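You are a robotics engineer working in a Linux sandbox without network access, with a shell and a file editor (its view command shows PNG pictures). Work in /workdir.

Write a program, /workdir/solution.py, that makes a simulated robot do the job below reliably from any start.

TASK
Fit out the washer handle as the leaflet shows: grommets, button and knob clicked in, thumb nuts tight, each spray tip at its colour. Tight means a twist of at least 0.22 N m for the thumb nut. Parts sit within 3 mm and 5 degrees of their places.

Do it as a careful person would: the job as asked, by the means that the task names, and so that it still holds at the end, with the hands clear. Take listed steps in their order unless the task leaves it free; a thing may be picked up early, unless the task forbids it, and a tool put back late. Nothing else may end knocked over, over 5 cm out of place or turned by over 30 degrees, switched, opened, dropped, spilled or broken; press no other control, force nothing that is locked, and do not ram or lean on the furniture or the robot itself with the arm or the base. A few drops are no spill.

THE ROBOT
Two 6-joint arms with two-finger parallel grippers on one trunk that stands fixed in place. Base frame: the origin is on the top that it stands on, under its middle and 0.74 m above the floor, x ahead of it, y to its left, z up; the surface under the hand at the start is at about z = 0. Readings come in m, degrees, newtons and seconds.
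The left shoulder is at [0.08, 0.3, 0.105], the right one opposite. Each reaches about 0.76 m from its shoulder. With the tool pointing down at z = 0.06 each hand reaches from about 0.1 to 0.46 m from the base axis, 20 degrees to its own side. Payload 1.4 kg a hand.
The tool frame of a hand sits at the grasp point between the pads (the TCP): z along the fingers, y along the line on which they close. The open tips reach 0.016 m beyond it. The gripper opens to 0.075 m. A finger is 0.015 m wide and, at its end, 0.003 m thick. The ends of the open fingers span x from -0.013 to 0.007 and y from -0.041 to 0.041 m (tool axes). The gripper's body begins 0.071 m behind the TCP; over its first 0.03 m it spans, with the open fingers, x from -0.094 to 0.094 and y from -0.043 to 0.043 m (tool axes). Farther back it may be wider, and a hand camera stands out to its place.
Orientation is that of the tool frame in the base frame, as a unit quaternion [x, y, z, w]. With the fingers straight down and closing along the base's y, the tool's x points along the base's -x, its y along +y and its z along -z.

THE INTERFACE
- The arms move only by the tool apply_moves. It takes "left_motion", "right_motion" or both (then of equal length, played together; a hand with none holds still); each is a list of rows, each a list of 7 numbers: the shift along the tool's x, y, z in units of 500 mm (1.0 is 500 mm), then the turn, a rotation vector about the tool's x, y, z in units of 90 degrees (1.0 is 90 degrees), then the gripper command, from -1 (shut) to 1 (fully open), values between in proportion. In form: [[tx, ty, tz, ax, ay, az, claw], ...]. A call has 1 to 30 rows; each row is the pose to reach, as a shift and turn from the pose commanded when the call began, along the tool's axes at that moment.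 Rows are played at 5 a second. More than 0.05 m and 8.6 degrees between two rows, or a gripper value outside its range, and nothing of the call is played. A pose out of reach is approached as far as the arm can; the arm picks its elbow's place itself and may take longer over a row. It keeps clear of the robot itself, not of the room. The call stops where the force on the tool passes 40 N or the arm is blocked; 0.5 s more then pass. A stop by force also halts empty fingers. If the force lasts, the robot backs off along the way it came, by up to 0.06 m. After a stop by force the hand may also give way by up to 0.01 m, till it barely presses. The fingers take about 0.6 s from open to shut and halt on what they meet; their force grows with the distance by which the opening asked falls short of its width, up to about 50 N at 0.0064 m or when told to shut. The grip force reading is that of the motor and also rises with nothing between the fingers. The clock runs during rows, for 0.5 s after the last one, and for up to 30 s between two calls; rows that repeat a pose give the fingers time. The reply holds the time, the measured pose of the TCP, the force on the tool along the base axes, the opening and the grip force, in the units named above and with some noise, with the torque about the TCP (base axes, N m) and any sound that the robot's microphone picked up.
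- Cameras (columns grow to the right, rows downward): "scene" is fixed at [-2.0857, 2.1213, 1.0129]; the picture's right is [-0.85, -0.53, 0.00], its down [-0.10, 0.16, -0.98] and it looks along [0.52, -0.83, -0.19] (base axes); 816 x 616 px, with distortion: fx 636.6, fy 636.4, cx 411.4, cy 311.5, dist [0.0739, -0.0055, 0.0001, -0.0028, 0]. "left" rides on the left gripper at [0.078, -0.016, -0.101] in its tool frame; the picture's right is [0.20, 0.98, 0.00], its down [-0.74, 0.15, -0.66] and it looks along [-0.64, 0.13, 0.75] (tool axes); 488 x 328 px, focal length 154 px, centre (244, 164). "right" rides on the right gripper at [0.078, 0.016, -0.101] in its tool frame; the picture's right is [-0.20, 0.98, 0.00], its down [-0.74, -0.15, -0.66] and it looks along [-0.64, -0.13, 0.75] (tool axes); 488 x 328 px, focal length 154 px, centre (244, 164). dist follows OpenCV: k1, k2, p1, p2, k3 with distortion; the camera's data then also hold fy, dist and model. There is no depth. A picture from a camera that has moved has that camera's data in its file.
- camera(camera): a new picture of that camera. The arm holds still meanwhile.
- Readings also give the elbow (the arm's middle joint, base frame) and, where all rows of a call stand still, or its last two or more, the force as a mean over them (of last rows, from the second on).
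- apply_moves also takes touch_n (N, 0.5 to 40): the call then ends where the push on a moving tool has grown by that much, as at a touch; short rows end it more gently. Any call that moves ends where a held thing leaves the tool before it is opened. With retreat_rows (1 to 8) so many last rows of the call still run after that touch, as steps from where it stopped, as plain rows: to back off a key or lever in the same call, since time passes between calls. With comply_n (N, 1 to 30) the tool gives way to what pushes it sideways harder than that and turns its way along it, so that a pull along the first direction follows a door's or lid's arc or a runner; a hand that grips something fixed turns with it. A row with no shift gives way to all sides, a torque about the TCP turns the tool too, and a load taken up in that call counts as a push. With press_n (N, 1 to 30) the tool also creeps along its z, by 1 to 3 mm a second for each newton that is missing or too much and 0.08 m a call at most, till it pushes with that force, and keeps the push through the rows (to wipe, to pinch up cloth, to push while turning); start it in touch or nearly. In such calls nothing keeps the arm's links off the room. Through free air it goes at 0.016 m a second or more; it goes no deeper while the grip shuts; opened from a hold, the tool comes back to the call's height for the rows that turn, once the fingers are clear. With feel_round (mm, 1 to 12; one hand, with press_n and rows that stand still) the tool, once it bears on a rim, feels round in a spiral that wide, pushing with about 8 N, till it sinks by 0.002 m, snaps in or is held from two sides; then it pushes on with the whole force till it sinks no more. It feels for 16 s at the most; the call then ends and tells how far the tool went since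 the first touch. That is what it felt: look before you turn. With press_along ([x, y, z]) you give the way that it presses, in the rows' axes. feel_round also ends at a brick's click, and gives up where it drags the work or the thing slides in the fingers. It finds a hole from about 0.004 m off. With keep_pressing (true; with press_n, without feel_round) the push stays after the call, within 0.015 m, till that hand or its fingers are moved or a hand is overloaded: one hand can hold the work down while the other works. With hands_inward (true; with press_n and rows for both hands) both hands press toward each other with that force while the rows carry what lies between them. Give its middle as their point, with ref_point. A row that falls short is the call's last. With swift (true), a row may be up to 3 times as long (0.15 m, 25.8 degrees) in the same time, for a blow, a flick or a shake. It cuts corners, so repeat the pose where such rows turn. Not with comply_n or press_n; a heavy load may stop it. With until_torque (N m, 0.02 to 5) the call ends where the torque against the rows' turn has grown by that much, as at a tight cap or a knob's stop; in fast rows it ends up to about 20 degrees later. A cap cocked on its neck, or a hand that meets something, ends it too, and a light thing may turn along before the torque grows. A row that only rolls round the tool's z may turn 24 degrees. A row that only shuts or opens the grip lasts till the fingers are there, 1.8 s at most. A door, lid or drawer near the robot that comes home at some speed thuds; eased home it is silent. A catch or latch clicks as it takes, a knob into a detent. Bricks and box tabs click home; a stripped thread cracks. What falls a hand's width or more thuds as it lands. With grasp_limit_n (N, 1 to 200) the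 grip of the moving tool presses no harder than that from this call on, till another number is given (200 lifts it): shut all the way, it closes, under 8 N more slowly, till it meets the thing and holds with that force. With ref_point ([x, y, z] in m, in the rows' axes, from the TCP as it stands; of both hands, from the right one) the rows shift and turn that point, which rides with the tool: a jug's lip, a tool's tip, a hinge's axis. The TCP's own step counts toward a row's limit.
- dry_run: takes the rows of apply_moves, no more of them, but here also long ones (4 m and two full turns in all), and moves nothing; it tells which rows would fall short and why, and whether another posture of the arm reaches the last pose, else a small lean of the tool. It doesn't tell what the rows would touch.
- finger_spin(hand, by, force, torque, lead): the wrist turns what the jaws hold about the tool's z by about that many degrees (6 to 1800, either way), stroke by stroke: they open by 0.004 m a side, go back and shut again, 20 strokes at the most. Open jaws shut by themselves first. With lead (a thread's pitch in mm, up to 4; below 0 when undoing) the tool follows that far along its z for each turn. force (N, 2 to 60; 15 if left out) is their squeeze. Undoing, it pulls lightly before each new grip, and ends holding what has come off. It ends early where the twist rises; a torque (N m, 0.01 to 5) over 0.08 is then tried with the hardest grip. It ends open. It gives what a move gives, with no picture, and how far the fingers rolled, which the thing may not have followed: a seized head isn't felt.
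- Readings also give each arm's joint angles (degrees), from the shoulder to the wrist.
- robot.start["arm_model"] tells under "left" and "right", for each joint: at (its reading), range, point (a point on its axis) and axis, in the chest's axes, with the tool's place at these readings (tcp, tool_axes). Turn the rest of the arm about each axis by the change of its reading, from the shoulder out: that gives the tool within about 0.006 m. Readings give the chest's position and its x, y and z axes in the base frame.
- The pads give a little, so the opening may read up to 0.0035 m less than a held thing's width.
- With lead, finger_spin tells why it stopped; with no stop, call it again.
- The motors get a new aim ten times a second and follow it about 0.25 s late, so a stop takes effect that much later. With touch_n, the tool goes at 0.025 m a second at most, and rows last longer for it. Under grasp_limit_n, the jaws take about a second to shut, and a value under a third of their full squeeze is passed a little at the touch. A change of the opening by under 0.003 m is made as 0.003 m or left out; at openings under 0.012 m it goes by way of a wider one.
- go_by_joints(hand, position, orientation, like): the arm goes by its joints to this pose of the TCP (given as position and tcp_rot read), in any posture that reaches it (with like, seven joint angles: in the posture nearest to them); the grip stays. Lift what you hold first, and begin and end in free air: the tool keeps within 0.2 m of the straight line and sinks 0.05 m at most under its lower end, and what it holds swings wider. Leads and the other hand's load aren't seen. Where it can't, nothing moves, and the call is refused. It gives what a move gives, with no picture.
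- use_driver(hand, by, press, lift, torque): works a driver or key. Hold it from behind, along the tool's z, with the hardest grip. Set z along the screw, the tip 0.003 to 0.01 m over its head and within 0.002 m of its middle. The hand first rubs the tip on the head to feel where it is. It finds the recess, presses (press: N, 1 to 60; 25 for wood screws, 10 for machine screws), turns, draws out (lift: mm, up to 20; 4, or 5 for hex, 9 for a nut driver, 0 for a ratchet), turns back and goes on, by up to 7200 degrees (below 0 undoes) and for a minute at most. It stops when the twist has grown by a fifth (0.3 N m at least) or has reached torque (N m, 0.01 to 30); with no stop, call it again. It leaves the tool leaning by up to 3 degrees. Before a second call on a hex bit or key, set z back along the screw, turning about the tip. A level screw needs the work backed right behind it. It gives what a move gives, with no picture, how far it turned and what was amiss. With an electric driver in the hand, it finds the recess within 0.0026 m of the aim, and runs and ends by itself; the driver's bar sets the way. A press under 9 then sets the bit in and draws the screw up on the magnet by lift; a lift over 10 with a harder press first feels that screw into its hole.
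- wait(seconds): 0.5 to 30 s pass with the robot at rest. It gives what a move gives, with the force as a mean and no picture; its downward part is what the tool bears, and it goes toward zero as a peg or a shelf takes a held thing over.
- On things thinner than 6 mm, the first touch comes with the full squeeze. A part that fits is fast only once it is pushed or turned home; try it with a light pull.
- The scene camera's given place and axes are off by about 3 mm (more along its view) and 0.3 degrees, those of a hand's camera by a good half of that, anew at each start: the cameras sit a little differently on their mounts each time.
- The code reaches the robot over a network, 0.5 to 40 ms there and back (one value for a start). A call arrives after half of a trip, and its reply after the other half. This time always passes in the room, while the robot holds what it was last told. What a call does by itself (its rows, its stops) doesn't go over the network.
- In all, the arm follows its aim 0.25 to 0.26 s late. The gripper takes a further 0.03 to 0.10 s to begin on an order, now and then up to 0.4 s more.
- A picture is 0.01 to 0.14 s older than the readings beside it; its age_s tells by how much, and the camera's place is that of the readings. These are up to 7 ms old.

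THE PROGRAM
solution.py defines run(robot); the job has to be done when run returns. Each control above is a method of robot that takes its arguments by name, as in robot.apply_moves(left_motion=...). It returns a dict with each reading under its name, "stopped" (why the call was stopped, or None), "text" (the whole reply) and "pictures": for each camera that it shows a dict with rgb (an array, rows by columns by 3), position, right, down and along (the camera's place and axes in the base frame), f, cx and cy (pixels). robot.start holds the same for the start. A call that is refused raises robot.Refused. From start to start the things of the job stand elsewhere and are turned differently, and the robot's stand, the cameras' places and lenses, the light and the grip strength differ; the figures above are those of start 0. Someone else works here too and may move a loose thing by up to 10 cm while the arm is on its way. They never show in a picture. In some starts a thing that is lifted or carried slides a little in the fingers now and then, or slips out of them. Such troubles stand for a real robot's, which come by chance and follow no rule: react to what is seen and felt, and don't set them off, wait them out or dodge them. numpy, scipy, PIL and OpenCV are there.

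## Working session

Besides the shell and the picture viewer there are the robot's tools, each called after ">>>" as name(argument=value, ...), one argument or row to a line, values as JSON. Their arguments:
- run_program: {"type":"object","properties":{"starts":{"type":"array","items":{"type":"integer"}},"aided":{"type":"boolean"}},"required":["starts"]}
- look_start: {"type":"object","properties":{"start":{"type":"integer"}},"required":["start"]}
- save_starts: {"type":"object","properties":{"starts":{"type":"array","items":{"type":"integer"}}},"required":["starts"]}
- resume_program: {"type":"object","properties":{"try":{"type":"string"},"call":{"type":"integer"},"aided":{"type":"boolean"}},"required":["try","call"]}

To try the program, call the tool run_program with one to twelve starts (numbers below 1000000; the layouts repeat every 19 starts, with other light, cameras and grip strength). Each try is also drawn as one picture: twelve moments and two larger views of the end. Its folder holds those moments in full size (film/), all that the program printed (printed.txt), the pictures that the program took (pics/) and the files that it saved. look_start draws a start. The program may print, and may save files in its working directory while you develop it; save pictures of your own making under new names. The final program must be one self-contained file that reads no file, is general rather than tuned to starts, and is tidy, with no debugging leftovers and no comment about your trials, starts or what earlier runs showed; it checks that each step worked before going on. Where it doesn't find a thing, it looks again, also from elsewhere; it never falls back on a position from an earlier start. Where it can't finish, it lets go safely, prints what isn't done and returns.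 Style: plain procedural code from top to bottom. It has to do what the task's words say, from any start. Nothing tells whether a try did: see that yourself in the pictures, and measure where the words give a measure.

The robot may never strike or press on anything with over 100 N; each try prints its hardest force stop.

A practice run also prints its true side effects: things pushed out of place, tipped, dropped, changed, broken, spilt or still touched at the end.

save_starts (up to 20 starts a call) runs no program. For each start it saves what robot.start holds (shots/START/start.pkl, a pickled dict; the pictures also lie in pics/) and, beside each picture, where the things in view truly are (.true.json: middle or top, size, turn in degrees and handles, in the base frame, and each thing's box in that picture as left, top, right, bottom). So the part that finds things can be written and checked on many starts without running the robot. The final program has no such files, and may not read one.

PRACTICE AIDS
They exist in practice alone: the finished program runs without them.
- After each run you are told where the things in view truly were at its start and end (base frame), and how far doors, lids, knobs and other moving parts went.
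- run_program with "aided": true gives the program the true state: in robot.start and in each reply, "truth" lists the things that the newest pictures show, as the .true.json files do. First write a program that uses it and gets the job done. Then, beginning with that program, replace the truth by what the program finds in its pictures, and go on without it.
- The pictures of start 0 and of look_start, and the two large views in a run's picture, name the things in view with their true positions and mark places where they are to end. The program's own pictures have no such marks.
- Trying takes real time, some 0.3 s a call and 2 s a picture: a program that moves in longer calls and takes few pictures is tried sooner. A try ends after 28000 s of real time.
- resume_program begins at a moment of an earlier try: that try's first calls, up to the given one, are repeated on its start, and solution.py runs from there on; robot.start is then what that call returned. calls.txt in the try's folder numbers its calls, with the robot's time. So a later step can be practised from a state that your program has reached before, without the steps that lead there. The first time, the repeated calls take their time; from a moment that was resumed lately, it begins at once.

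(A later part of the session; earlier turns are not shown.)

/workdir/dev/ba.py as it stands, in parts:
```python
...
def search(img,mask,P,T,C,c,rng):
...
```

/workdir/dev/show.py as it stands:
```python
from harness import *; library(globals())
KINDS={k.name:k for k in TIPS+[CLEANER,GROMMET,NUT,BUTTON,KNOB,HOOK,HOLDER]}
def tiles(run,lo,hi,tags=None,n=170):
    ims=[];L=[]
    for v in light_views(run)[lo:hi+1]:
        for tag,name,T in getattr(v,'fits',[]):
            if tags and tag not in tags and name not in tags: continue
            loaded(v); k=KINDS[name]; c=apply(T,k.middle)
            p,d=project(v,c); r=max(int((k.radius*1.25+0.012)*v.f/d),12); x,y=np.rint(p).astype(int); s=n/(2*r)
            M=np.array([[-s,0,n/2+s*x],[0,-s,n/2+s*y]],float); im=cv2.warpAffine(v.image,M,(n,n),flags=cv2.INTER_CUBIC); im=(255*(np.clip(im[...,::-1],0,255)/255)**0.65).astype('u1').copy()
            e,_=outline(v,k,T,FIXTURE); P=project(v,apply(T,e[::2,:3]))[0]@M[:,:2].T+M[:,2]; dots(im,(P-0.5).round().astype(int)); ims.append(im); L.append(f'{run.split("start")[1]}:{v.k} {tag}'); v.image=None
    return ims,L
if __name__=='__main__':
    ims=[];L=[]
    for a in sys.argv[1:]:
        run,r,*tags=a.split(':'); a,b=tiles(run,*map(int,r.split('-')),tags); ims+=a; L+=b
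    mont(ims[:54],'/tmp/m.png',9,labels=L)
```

View /tmp/m1.png

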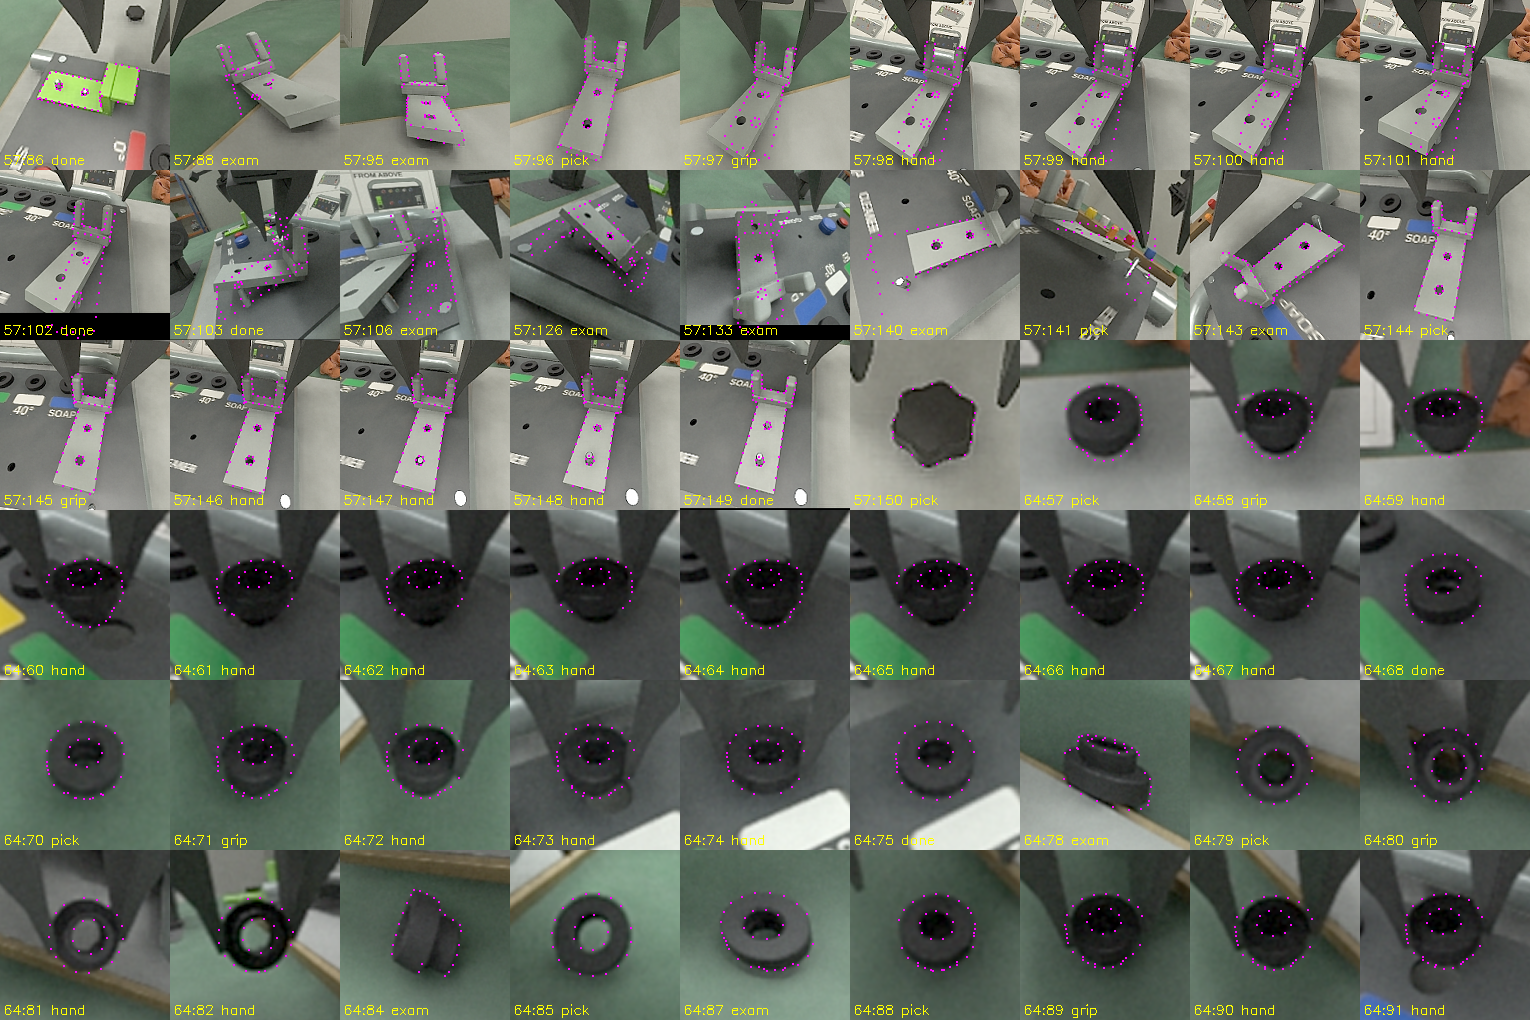

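View /tmp/m.png

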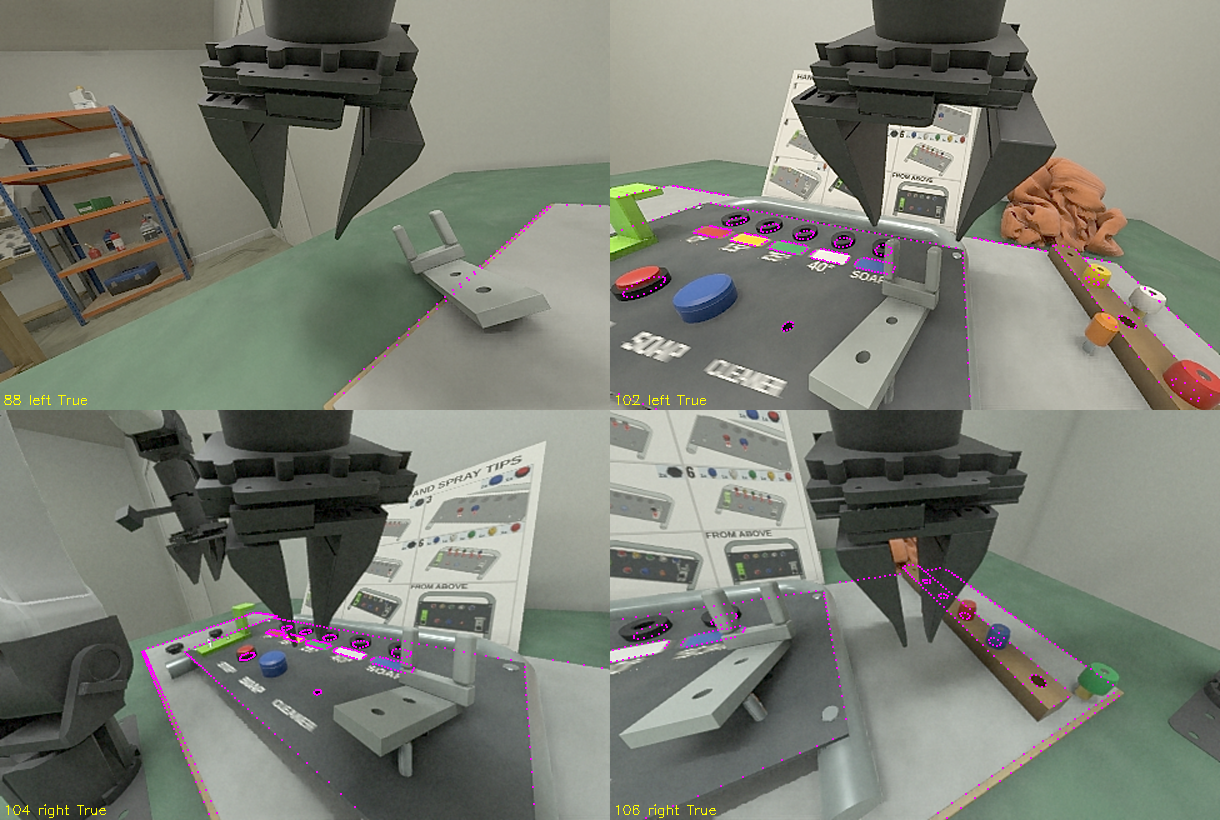

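```bash
cd /workdir/dev; cat > gs.py <<'E'
import re,glob,sys,numpy as np
np.set_printoptions(precision=2,floatmode='fixed',suppress=True,linewidth=200)
from collections import defaultdict
S=defaultdict(list); H=defaultdict(list)
for f in sorted(sum([glob.glob(f'/workdir/runs/{r}*/notes.txt') for r in sys.argv[1:]],[])):
    for l in open(f):
        m=re.search(r'pick (.*?) (left|right) .* w([\d.]+) (?:wide |UNFIT \d+ [\d.]+ )?grip ([\d.]+)',l)
        if m:
            k=m[1].split()[-1] if 'white' not in m[1] else 'white'; S[k].append(float(m[4])); h=[float(x) for x in re.findall(r'hand ([\d.]+)',l)]; H[k]+=h
            if float(m[4])<0.52 or (h and min(h)<0.42): print(f.split('/')[3],l.split()[:2],m[1],'w',m[3],'grip',m[4],h,*re.findall('NOT ENT|GONE|down \w+',l))
for k in S: print(k,len(S[k]),np.percentile(S[k],[0,5,25,50]),np.percentile(H[k],[0,5,25,50]))
E
python gs.py 025 027
```

```text
025_start39 ['#961', 'v181'] red spray tip w 19.3 grip 0.81 [0.6, 0.68, 0.68, 0.66, 0.61, 0.66, 0.65, 0.66, 0.66, 0.66, 0.65, 0.61, 0.28]
025_start39 ['#1090', 'v207'] green spray tip w 19.3 grip 0.28 [0.38, 0.53, 0.57]
025_start39 ['#1177', 'v229'] green spray tip w 19.3 grip 0.79 [0.54, 0.57, 0.35]
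025_start41 ['#172', 'v46'] grommet w 24.0 grip 0.80 [0.0] GONE
025_start41 ['#291', 'v70'] grommet w 24.0 grip 0.75 [0.06] GONE
025_start43 ['#681', 'v119'] red spray tip w 19.2 grip 0.62 [0.54, 0.29]
025_start43 ['#713', 'v126'] yellow spray tip w 19.5 grip 0.50 [0.53, 0.5, 0.54, 0.28]
025_start43 ['#743', 'v132'] green spray tip w 19.5 grip 0.48 [0.5, 0.52, 0.24]
025_start47 ['#125', 'v37'] grommet w 21.6 grip 0.71 [0.15] GONE
025_start47 ['#345', 'v80'] grommet w 23.3 grip 0.46 [0.7, 0.69, 0.71, 0.66, 0.72, 0.67, 0.69, 0.59, 0.63, 0.59, 0.57, 0.56, 0.61, 0.52, 0.59, 0.57, 0.44, 0.57, 0.58] NOT ENT down 1
025_start47 ['#411', 'v97'] grommet w 21.4 grip 0.62 [0.03] GONE
025_start47 ['#915', 'v182'] red spray tip w 19.1 grip 0.68 [0.48, 0.47, 0.5, 0.23]
025_start47 ['#972', 'v191'] yellow spray tip w 19.3 grip 0.33 [0.49, 0.52, 0.51, 0.52, 0.52, 0.3]
025_start47 ['#1008', 'v198'] green spray tip w 19.1 grip 0.50 [0.46, 0.37, 0.49, 0.18]
025_start49 ['#187', 'v49'] grommet w 23.7 grip 0.86 [0.03] GONE
025_start49 ['#834', 'v152'] yellow spray tip w 19.2 grip 0.41 [0.57, 0.52, 0.54, 0.3]
025_start49 ['#872', 'v158'] green spray tip w 19.2 grip 0.73 [0.34, 0.31, 0.37]
025_start50 ['#242', 'v62'] grommet w 23.7 grip 0.67 [0.62, 0.27] GONE NOT ENT
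025_start50 ['#786', 'v157'] red spray tip w 19.2 grip 0.40 [0.44, 0.46, 0.29]
025_start50 ['#879', 'v173'] yellow spray tip w 18.9 grip 0.43 [0.5, 0.54, 0.58, 0.49, 0.5, 0.52, 0.52, 0.5, 0.51, 0.48, 0.49, 0.55, 0.33]
025_start50 ['#909', 'v179'] green spray tip w 19.2 grip 0.43 [0.79] down 0
025_start50 ['#941', 'v185'] green spray tip w 18.9 grip 0.83 [0.63, 0.36]
025_start50 ['#1055', 'v207'] blue spray tip w 19.2 grip 0.50 [0.58, 0.34, 0.39, 0.54, 0.33, 0.47, 0.4, 0.42, 0.33, 0.32, 0.39, 0.46, 0.33]
025_start53 ['#239', 'v59'] grommet w 23.8 grip 0.74 [0.13] GONE
025_start53 ['#887', 'v157'] red spray tip w 19.2 grip 0.40 [0.45, 0.31, 0.25]
025_start53 ['#929', 'v165'] yellow spray tip w 19.2 grip 0.62 [0.53, 0.49, 0.54, 0.56, 0.34]
025_start54 ['#750', 'v133'] yellow spray tip w 19.2 grip 0.34 [0.52, 0.55, 0.56, 0.35]
025_start54 ['#790', 'v145'] green spray tip w 18.9 grip 0.47 [0.44] down 0
025_start54 ['#864', 'v163'] green spray tip w 19.2 grip 0.36 [0.11, 0.24]
025_start55 ['#760', 'v137'] red spray tip w 19.0 grip 0.45 [0.76, 0.82]
025_start55 ['#795', 'v145'] yellow spray tip w 19.3 grip 0.56 [0.54, 0.44, 0.24]
025_start55 ['#839', 'v153'] green spray tip w 19.0 grip 0.49 [0.56, 0.53]
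025_start56 ['#208', 'v56'] grommet w 21.6 grip 0.69 [0.26] GONE
025_start56 ['#367', 'v103'] soap knob w 28.4 grip 0.75 [0.41, 0.42]
025_start56 ['#804', 'v155'] yellow spray tip w 19.6 grip 0.28 [0.52, 0.2]
027_start57 ['#426', 'v102'] gun holder w 44.5 grip 0.28 [0.24, 0.23, 0.22, 0.19]
027_start57 ['#1003', 'v200'] white spray tip w 19.1 grip 0.48 [0.77, 0.61]
027_start59 ['#370', 'v83'] grommet w 23.6 grip 0.61 [0.12] GONE
027_start59 ['#911', 'v165'] yellow spray tip w 19.1 grip 0.47 [0.56, 0.48, 0.42]
027_start59 ['#1007', 'v194'] green spray tip w 19.4 grip 0.41 [0.58, 0.54] down rack
027_start59 ['#1034', 'v198'] green spray tip w 19.4 grip 0.25 [0.48, 0.22]
027_start59 ['#1096', 'v212'] white spray tip w 19.1 grip 0.30 [0.5, 0.43] down rack
027_start61 ['#936', 'v169'] red spray tip w 17.2 grip 0.34 [0.05, 0.05, 0.04, 0.09, 0.0, 0.0, 0.04, 0.0, 0.01, 0.05, 0.05, 0.08, 0.05, 0.05, 0.05, 0.04, 0.04, 0.08, 0.04, 0.04, 0.09, 0.08, 0.05, 0.03, 0.04, 0.04, 0.04, 0.04, 0.03, 0.04, 0.04, 0.03, 0.36, 0.03, 0.02, 0.03, 0.15, 0.01] NOT ENT down rack down 1
027_start61 ['#1050', 'v195'] yellow spray tip w 19.2 grip 0.62 [0.63, 0.6, 0.34]
027_start61 ['#1104', 'v206'] white spray tip w 19.2 grip 0.49 [0.73, 0.67, 0.66]
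027_start61 ['#1137', 'v212'] blue spray tip w 19.2 grip 0.83 [0.57, 0.66, 0.27]
027_start63 ['#743', 'v133'] yellow spray tip w 19.4 grip 0.57 [0.52, 0.45, 0.3]
027_start63 ['#775', 'v139'] green spray tip w 19.1 grip 0.78 [0.38, 0.37, 0.38]
027_start63 ['#868', 'v156'] tip cleaner w 13.3 grip 0.00 [0.64, 0.72]
027_start64 ['#230', 'v48'] grommet w 23.8 grip 0.64 [0.7, 0.8, 0.78, 0.78, 0.77, 0.79, 0.04] NOT ENT down 0 GONE
027_start64 ['#372', 'v83'] grommet w 23.4 grip 0.85 [0.54, 0.31] down 2
027_start64 ['#883', 'v163'] red spray tip w 19.3 grip 0.66 [0.57, 0.27]
027_start64 ['#911', 'v169'] yellow spray tip w 19.4 grip 0.28 [0.52, 0.4, 0.23]
027_start64 ['#938', 'v174'] green spray tip w 19.4 grip 0.77 [0.35, 0.29]
027_start65 ['#200', 'v52'] grommet w 23.5 grip 0.50 [0.64, 0.62, 0.61]
027_start65 ['#275', 'v68'] grommet w 23.4 grip 0.53 [0.37, 0.61, 0.64]
027_start65 ['#751', 'v141'] red spray tip w 19.2 grip 0.72 [0.62, 0.51, 0.57, 0.26]
027_start65 ['#780', 'v146'] yellow spray tip w 19.2 grip 0.67 [0.49, 0.27]
027_start65 ['#810', 'v152'] green spray tip w 19.4 grip 0.76 [0.53, 0.57, 0.3]
027_start67 ['#393', 'v90'] stop button w 25.4 grip 0.75 [0.38] down 1
027_start67 ['#839', 'v155'] yellow spray tip w 19.1 grip 0.61 [0.7, 0.39]
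027_start70 ['#316', 'v71'] stop button w 25.4 grip 0.30 [0.77] down 1
027_start70 ['#797', 'v136'] red spray tip w 19.2 grip 0.55 [0.53, 0.22]
027_start70 ['#832', 'v141'] yellow spray tip w 19.0 grip 0.43 [0.6, 0.3]
027_start71 ['#404', 'v91'] soap knob w 28.6 grip 0.60 [0.41] down 1
027_start71 ['#785', 'v145'] red spray tip w 19.3 grip 0.18 [0.54, 0.22]
027_start71 ['#816', 'v151'] yellow spray tip w 19.3 grip 0.67 [0.51, 0.42, 0.39]
027_start71 ['#859', 'v158'] green spray tip w 19.3 grip 0.42 [0.67, 0.77, 0.71, 0.36]
027_start72 ['#705', 'v123'] red spray tip w 19.4 grip 0.64 [0.55, 0.29]
grommet 113 [0.46 0.61 0.70 0.75] [0.00 0.53 0.65 0.73]
button 25 [0.30 0.57 0.69 0.71] [0.38 0.49 0.58 0.64]
knob 23 [0.60 0.67 0.74 0.76] [0.41 0.47 0.75 0.81]
hook 22 [0.82 0.85 0.88 0.92] [0.64 0.74 0.79 0.83]
holder 23 [0.28 0.68 0.82 0.86] [0.19 0.36 0.74 0.81]
nut 41 [0.74 0.74 0.77 0.82] [0.48 0.51 0.70 0.74]
tip 96 [0.18 0.32 0.50 0.69] [0.00 0.04 0.37 0.54]
white 24 [0.30 0.48 0.72 0.78] [0.42 0.48 0.62 0.72]
cleaner 20 [0.00 0.51 0.59 0.62] [0.44 0.63 0.68 0.71]/workdir/dev/gs.py:10: SyntaxWarning: invalid escape sequence '\w'
  if float(m[4])<0.52 or (h and min(h)<0.42): print(f.split('/')[3],l.split()[:2],m[1],'w',m[3],'grip',m[4],h,*re.findall('NOT ENT|GONE|down \w+',l))
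```

```bash
cd /workdir; sed -n 1,238p src/p5_find.py
```

```text
# ---------------------------------------------------------------- telling paints apart

# For each coloured paint: its hue and that hue's leeway in degrees, and the least saturation.
HUES = {RED: (27, 13, 0.55), YELLOW: (77, 14, 0.75), GREEN: (164, 17, 0.5), BLUE: (-106, 22, 0.35),
        ORANGE: (50, 10, 0.82), LIME: (122, 20, 0.5), BRASS: (82, 35, 0.25)}
# How much it tells against an edge that the same paint lies on its other side too.
DISTINCT = np.array([0.9, 0.9, 0.9, 0.0, 0.9, 0.7, 0.9, 0.5, 0.0, 0.5, 0.0, 0.0, 0.0], np.float32)
MAT_SPOTS = np.array([(x, y, BOARD_Z) for x in np.arange(-0.13, 0.17, 0.02) for y in np.arange(-0.42, 0.42, 0.02)
                      if abs(y) > 0.22])


def ramp(x, low, high):
    return np.clip((x - low) / (high - low), 0, 1)


def balance_colours(views):
    """Learn each camera's white from the grey mat."""
    for arm in job.arms:
        greys = []
        for view in [view for view in views if view.arm is arm]:
            pixels, depth = project(view, MAT_SPOTS)
            seen = in_sight(view, pixels, depth) & ~hidden(MAT_SPOTS, view.pose[:3, 3], FIXTURE)
            if seen.sum() > 30:
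                greys.append(np.median(sample(view.image, pixels[seen][None])[0], 0))
        arm.white = np.float32(np.median(greys, 0) if greys else [145] * 3)


def paint_maps(view):
    """One map for each paint of how like it each pixel is, stacked one under the other."""
    if view.maps is None:
        r, g, b = cv2.split(view.image / view.arm.white + np.float32(0.03))
        light = (r + g + b) / 3
        saturation, hue = cv2.cartToPolar((r - g) / light, ((r + g) / 2 - b) / light)
        maps, glare = np.ones((len(PAINTS), *light.shape), np.float32), 1 + 1.5 * ramp(light, 0.8, 1.4)
        for paint, (middle, leeway, least) in HUES.items():
            maps[paint] = ramp(np.abs(wrap(hue - middle * DEG)), 1.3 * leeway * DEG, 0.7 * leeway * DEG)
            maps[paint] *= ramp(saturation * glare, 0.7 * least, 1.15 * least) * ramp(light, 0.08, 0.16)
        maps[BLACK] = ramp(light, 0.68, 0.42) * ramp(saturation * light, 0.125, 0.065)
        maps[HOLE] = ramp(light, 0.8, 0.35)
        maps[WHITE] = maps[GREY] = ramp(saturation, 0.22, 0.11) * ramp(light, 0.2, 0.4)
        maps[STEEL] = ramp(saturation, 0.9, 0.5)
        view.maps = (maps * 255).astype(np.uint8).reshape(-1, light.shape[1])
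    return view.maps


def edge_merit(view, left, right, paints):
    """From 0 to 1, how much the pixels either side of edges (rows) look like the edges' paints."""
    maps = paint_maps(view)
    inside, outside = sample(view.image, left) / view.arm.white, sample(view.image, right) / view.arm.white
    level = (inside + outside) @ np.full(3, 1 / 6, np.float32) + 0.15
    darker = (outside - inside) @ np.full(3, 0.577, np.float32)
    contrast = np.where(paints[:, :1] == HOLE, darker, np.where(paints[:, 1:] == HOLE, -darker, norm(inside - outside)))
    merit = ramp(contrast / level, 0.04, 0.22)
    for here, there, paint, beside in ((left, right, *paints.T), (right, left, *paints.T[::-1])):
        offset = np.c_[0 * paint, paint * len(view.image)][:, None].astype(np.float32)
        merit = merit * sample(maps, here + offset) / 255
        merit = merit * (1 - (DISTINCT[paint] * (beside == OTHER))[:, None] * sample(maps, there + offset) / 255)
    return merit


# ---------------------------------------------------------------- fitting a part's pose


def drawn(view, edges, pose):
    """The pixels, normals and depths of a part's edges."""
    pixels, depth = project(view, apply(pose, edges[:, :3]))
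    along = unit(project(view, apply(pose, edges[:, :3] + 1e-4 * edges[:, 3:6]))[0] - pixels)
    return pixels, along[:, ::-1] * [1, -1], depth


def trace(view, kind, pose, covers, reach):
    """Search across a part's edges, as far as the reach in metres."""
    edges, paints = outline(view, kind, pose, covers)
    pixels, normals, depth = drawn(view, edges, pose)
    keep = in_sight(view, pixels, depth)
    if keep.sum() < 6:
        return None
    edges, paints, pixels, normals = edges[keep], paints[keep], pixels[keep], normals[keep]
    scale = view.f / np.median(depth[keep])
    reach = np.ceil(np.clip(reach * scale, 1.5, 9))
    offsets = np.arange(-reach - 1, reach + 1.01, 0.5)
    grid = pixels[:, None] + offsets[:, None] * normals[:, None]
    profile = sample(view.image, grid, cv2.INTER_CUBIC)
    slope, grid, offsets = norm(profile[:, 2:] - profile[:, :-2]), grid[:, 2:-2], offsets[2:-2]
    apart = np.clip(0.0014 * scale, 1.1, 2.0) * normals[:, None]
    merit = edge_merit(view, grid + apart, grid - apart, paints)
    left, mid, right = slope[:, :-2], slope[:, 1:-1], slope[:, 2:]
    score = (mid >= left) & (mid >= right)
    score = score * np.sqrt(mid) * merit * np.exp(-(offsets / reach) ** 2 * 0.8)
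    best = (np.arange(len(edges)), score.argmax(1))
    offset = offsets[best[1]] + 0.25 * (left - right)[best] / np.minimum((left - 2 * mid + right)[best], -1e-6)
    return Record(points=edges[:, :3], pixels=pixels + normals * offset[:, None], normals=normals, reach=reach,
                  scale=scale, merit=merit[best] * (score[best] > 0), paints=paints,
                  worth=np.where(paints[:, 0] == paints[:, 1], 0.4, 1.0) * np.where((paints == HOLE).any(1), 1.5, 1.0))


def fit_part(views, kind, pose, spread, covers=FIXTURE, reaches=(0.004, 0.0025, 0.0015, 0.001)):
    """Fit a pose, known within the spread, to pictures. Gives it with its share of matching edges.

    Each picture may be a little out of place, most of all along its line of sight.
    """
    middle, count, doubts = frame(kind.middle), 6 + 3 * len(views), [np.diag(np.square(spread))]
    start = pose = pose @ middle
    for view in views:
        sight = (pose[:3, 3] - view.pose[:3, 3]) * 0.0004 / kind.radius
        loose = 1e-5 if len(views) == 1 else 0.0006 if view.fitted else 0.0015
        doubts.append(np.outer(sight, sight) + np.eye(3) * loose ** 2)
    prior, slips = np.linalg.inv(block_diag(*doubts)), np.zeros((len(views), 3))
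    for reach in reaches:
        traces = [trace(view, kind, shifted(pose, slip) @ inverse(middle), covers, reach) for view, slip in zip(views, slips)]
        for _ in range(2):
            H, g, hits, total = prior.copy(), prior @ np.r_[step_between(pose, start), -slips.ravel()], 0.0, 0.0
            for k, (view, found) in enumerate(zip(views, traces)):
                if found:
                    points = apply(pose, found.points - kind.middle)
                    miss, gradient = edge_misses(view, points + slips[k], found.pixels, found.normals)
                    J = np.zeros((len(miss), count))
                    J[:, :3] = J[:, 6 + 3 * k:9 + 3 * k] = gradient
                    J[:, 3:6] = cross(points - pose[:3, 3], gradient)
                    weights = found.merit * found.worth / (1 + (miss / (0.33 * found.reach)) ** 2) / (0.4 * found.reach) ** 2
                    H, g = H + J.T @ (J * weights[:, None]), g + J.T @ (weights * miss)
                    close = np.exp(-(miss / (0.45 + 0.0005 * found.scale)) ** 2)
                    hits += np.sum(found.worth * ramp(found.merit, 0, 0.5) * close) * found.scale / 1000
                    total += found.worth.sum() * found.scale / 1000
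            step = np.linalg.solve(H, g)
            pose, slips = nudged(pose, step[:6]), slips + step[6:].reshape(-1, 3)
    return Record(kind=kind, pose=pose @ inverse(middle), share=hits / (total + 3), rank=hits / (total + 3), seen=total)


# ---------------------------------------------------------------- searching for parts

STANDING = np.r_[0.005, 0.005, 0.0008, 0.7 * DEG, 0.7 * DEG, 20 * DEG]
LYING = np.r_[0.005, 0.005, 0.003, 15 * DEG, 15 * DEG, 20 * DEG]


def middle_of(part):
    return apply(part.pose, part.kind.middle)


def tilt_of(pose):
    return np.arccos(np.clip(pose[2, 2], -1, 1))


def drop_height(points):
    """How far sets of points have to rise, or to sink, to rest on the bench or the fixture."""
    return (floor_under(points) - points[..., 2]).max(-1)


def postures(kind, upright):
    """Turns of a part in which it may lie about."""
    leaning = [] if kind.turns == 1 else [np.array([np.sin(a), 0, np.cos(a)]) for a in np.array([25, 48, 135]) * DEG]
    for up in [UP] if upright else kind.rests[1:] + leaning:
        count = 24 if kind.turns == 1 else 12 if abs(up[2]) < 0.99 else 36 // kind.turns // 3 * 6 if kind.turns else 1
        for k in range(count if kind.turns != 6 or abs(up[2]) < 0.99 else 2):
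            yield rot_z(2 * np.pi * k / count) @ aligning(up, UP)


def scan(views, kind, place, span, upright):
    """Try a part's outline in many poses round a place. Gives the best for each turn of it, best first."""
    pitch = 0.004 if kind.turns == 1 else 0.0025
    steps = np.arange(-np.ceil(span / pitch), np.ceil(span / pitch) + 1) * pitch
    shifts = np.array([(x, y, 0) for x in steps for y in steps if np.hypot(x, y) <= span + pitch / 2])
    rack = norm(place[:2] - rack_holes()).min() < span + 0.005 and kind in TIPS and upright
    results = []
    for axes in postures(kind, upright):
        pose = frame([*place[:2], 0], axes) @ frame(-kind.middle)
        if kind.turns == 1:
            shifts[:, 2] = floor_under(place + shifts) - apply(pose, kind.skin)[:, 2].min()
        else:
            shifts[:, 2] = drop_height(apply(pose, kind.skin[::2]) + shifts[:, None] * [1, 1, 0])
        if rack:
            shifts[norm((place + shifts)[:, None, :2] - rack_holes()).min(1) < 0.004, 2] -= 0.016
        typical, sums, counts = np.median(shifts[:, 2]) * UP, np.zeros(len(shifts)), np.full(len(shifts), 6.0)
        for view in views:
            edges, paints = outline(view, kind, shifted(pose, typical))
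            edges, paints = edges[::1 + len(edges) // 60], paints[::1 + len(edges) // 60]
            normals = drawn(view, edges, shifted(pose, typical))[1]
            pixels, depth = project(view, apply(pose, edges[:, :3])[:, None] + shifts)
            seen = in_sight(view, pixels, depth)
            apart = normals[:, None] * np.maximum(0.7 * pitch * view.f / np.maximum(depth[..., None], 0.03), 1.2)
            sums += np.sum(edge_merit(view, pixels + apart, pixels - apart, paints) * seen, 0)
            counts += seen.sum(0)
        best = np.argmax(sums / counts)
        results.append((sums[best] / counts[best], shifted(pose, shifts[best])))
    return sorted(results, key=lambda result: -result[0])


def views_of(place, radius, views, count=3):
    """The pictures that show a place best, and from different sides."""
    points, ranked = place + radius * np.vstack([np.eye(3), -np.eye(3)[:2], [0, 0, 0]]) * [1, 1, 0.5], []
    for view in views:
        pixels, depth = project(view, points)
        seen = (in_sight(view, pixels, depth) & ~hidden(points, view.pose[:3, 3], FIXTURE)).mean()
        if seen > 0.45:
            ranked.append([seen ** 2 / np.sqrt(depth[-1] * norm(place - view.pose[:3, 3])), view])
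    chosen = []
    while ranked and len(chosen) < count:
        chosen.append(ranked.pop(int(np.argmax([value for value, _ in ranked])))[1])
        for entry in ranked:
            entry[0] *= min(1, 0.5 + norm(unit(entry[1].pose[:3, 3] - place) - unit(chosen[-1].pose[:3, 3] - place)))
    return chosen


def identify(views, kinds, place, span, covers, enough=0.72):
    """The kind and pose that explain best what lies near a place."""
    fits = []
    for upright, kind in itertools.product((True, False), kinds):
        near = views_of(place, kind.radius, views)
        if not near or not upright and any(fit.share > enough for fit in fits):
            continue
        guesses = scan(near, kind, place, span + 0.015 * (kind.turns == 1), upright)[:2 if upright else 5]
        for pose in [pose for rough, pose in guesses if rough > 0.13]:
            flat = abs(pose[2, 2]) > 0.999
            fits.append(fit_part(near, kind, pose, STANDING if flat else LYING, covers))
            fits[-1].rank += 0.05 * flat + 0.02 * upright
            if flat and 0.2 < fits[-1].share < 0.85:
                fits.append(fit_part(near, kind, fits[-1].pose, LYING * [1, 1, 2, 1, 1, 1], covers,
                                     (0.006, 0.005, 0.004, 0.0025, 0.0015, 0.001)))
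    best = max(fits, key=lambda fit: fit.rank, default=None)
    if best and best.kind is KNOB:
        best.pose = knob_way_up(views_of(place, KNOB.radius, views), best.pose, covers)
    return best


def knob_way_up(views, pose, covers):
    """Only its hole tells the knob's ends apart."""
    poses, holes = [pose, pose @ frame(2 * KNOB.middle, rot_x(np.pi))], [[], []]
    for view, k in itertools.product(views, (0, 1)):
        found = trace(view, KNOB, poses[k], covers, 0.0015)
        holes[k] += list(found.merit[(found.paints == HOLE).any(1)]) if found else []
    seen = [np.sum(np.array(merits) - 0.45) for merits in holes]
    return poses[int(seen[1] > seen[0])]


def oddness(view):
    """Where grey and white pixels differ from their like nearby, as they don't on the bare mat."""
    grey = cv2.erode(np.split(paint_maps(view), len(PAINTS))[GREY], np.ones((3, 3), np.uint8)).astype(np.float32) / 255
    light = np.log(cv2.GaussianBlur((view.image / view.arm.white).mean(2), (0, 0), 0.7) + 0.1)
```

```bash
cd /workdir/dev; sed 's/hand 0\.[0-9]* //g' ../runs/027_start61/notes.txt | awk -F'[# ]' '$2>=780 && $2<=1020' | cut -c1-260; python show.py 027_start61:125-134 027_start61:164-185 027_start71:138-158 027_start63:151-156
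```

```text
#936 v169 pick red spray tip left 7.1 lean40 0.83 [0.6 0.7 0.1] e [0.6 0.3 -1.3] w17.2 wide grip 0.34 [-0.2 0.8 -0.2] enter [0.9 0.4 -1.5] t0.8 wide urged [1.0 0.7 -1.5] enter [2.2 -0.3 -1.1] t0.7 wide urged [2.2 -0.1 -1.3] enter [2.6 -0.3 -1.3] t1.1 wide urge
#944 v172 realign 3 [-0.1 0.9] 0.14
#948 v174 examine red spray tip 0.44 [-176.2 -57.6 10.0] t85
#957 v177 pick red spray tip left 14.3 lean3 0.35 [0.0 1.2 0.3] examine red spray tip 0.88 [-190.4 -54.6 10.9] t91
#974 v180 pick red spray tip left 15.2 lean5 0.66 [-0.4 -0.8 -0.2] e [0.3 0.6 -1.1] w19.6 grip 0.65 [-0.7 -0.3 0.0] down 0 1.0 [30.6 375.5 25.3] t96 0.6 hand 0.78
#979 v182 examine red spray tip 0.83 [15.7 381.3 22.6] t89
#1013 v187 pick red spray tip left 10.3 lean49 0.80 [0.2 -0.2 0.2] e [0.2 -0.2 -0.6] w19.2 wide grip 0.62 [0.9 0.2 0.3] enter [-0.7 2.1 -3.8] t3.2 urged [-0.3 0.3 -17.7] 4:-1.5 8:-1.2
#1019 v190 seen2 0.87 [-0.1 0.1 0.5] t0
#1019 v190 == red spray tip True 1479
```

View /tmp/m.png

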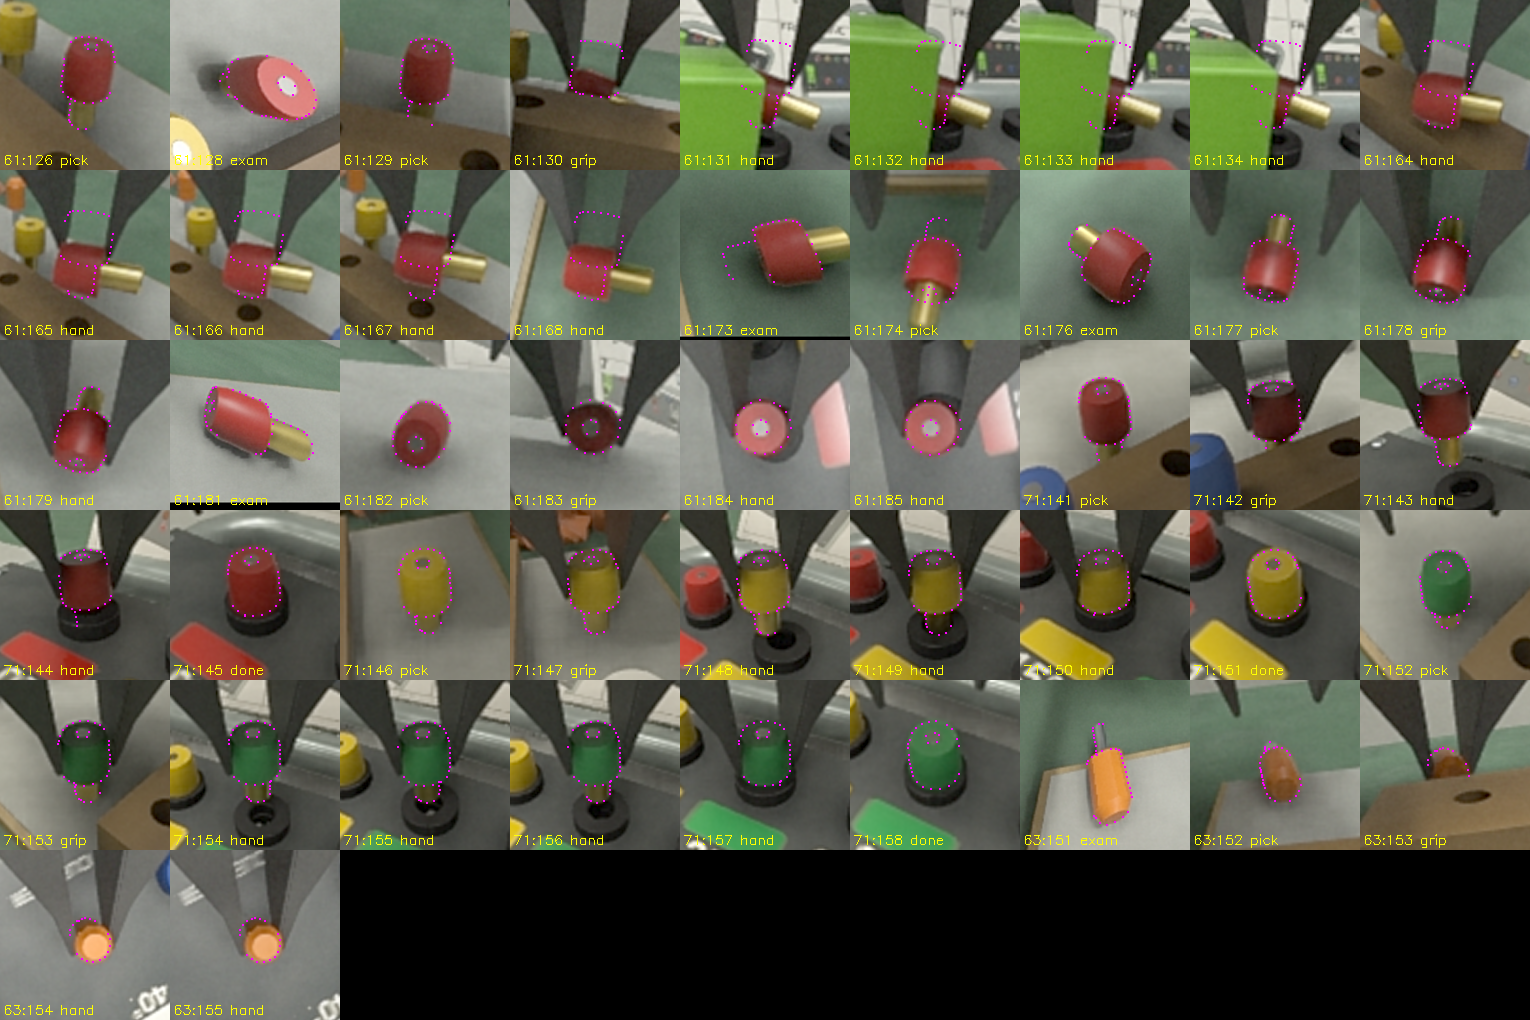

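```bash
cd /workdir; ls; cat build.sh; wc -l src/* final.py
```

```text
__pycache__
build.sh
dev
exp.sh
final.py
frozen
mont.py
pics
runs
shots
show_truth.py
solution.py
src
start0
#!/bin/bash
# build.sh: the self-contained program, without the note() lines, in final.py
cat /workdir/src/p1*.py > /tmp/cat.py
for f in /workdir/src/p[2-9]*.py; do printf '\n\n' >> /tmp/cat.py; cat $f >> /tmp/cat.py; done
grep -vE '^\s*note\(' /tmp/cat.py > /workdir/final.py
python /workdir/dev/lint.py /workdir/final.py
   445 src/p1_core.py
   336 src/p2_scene.py
   357 src/p3_start.py
   124 src/p4_parts.py
   314 src/p5_find.py
   198 src/p6_plan.py
   510 src/p7_work.py
   151 src/p8_run.py
  2418 final.py
  4853 total
```

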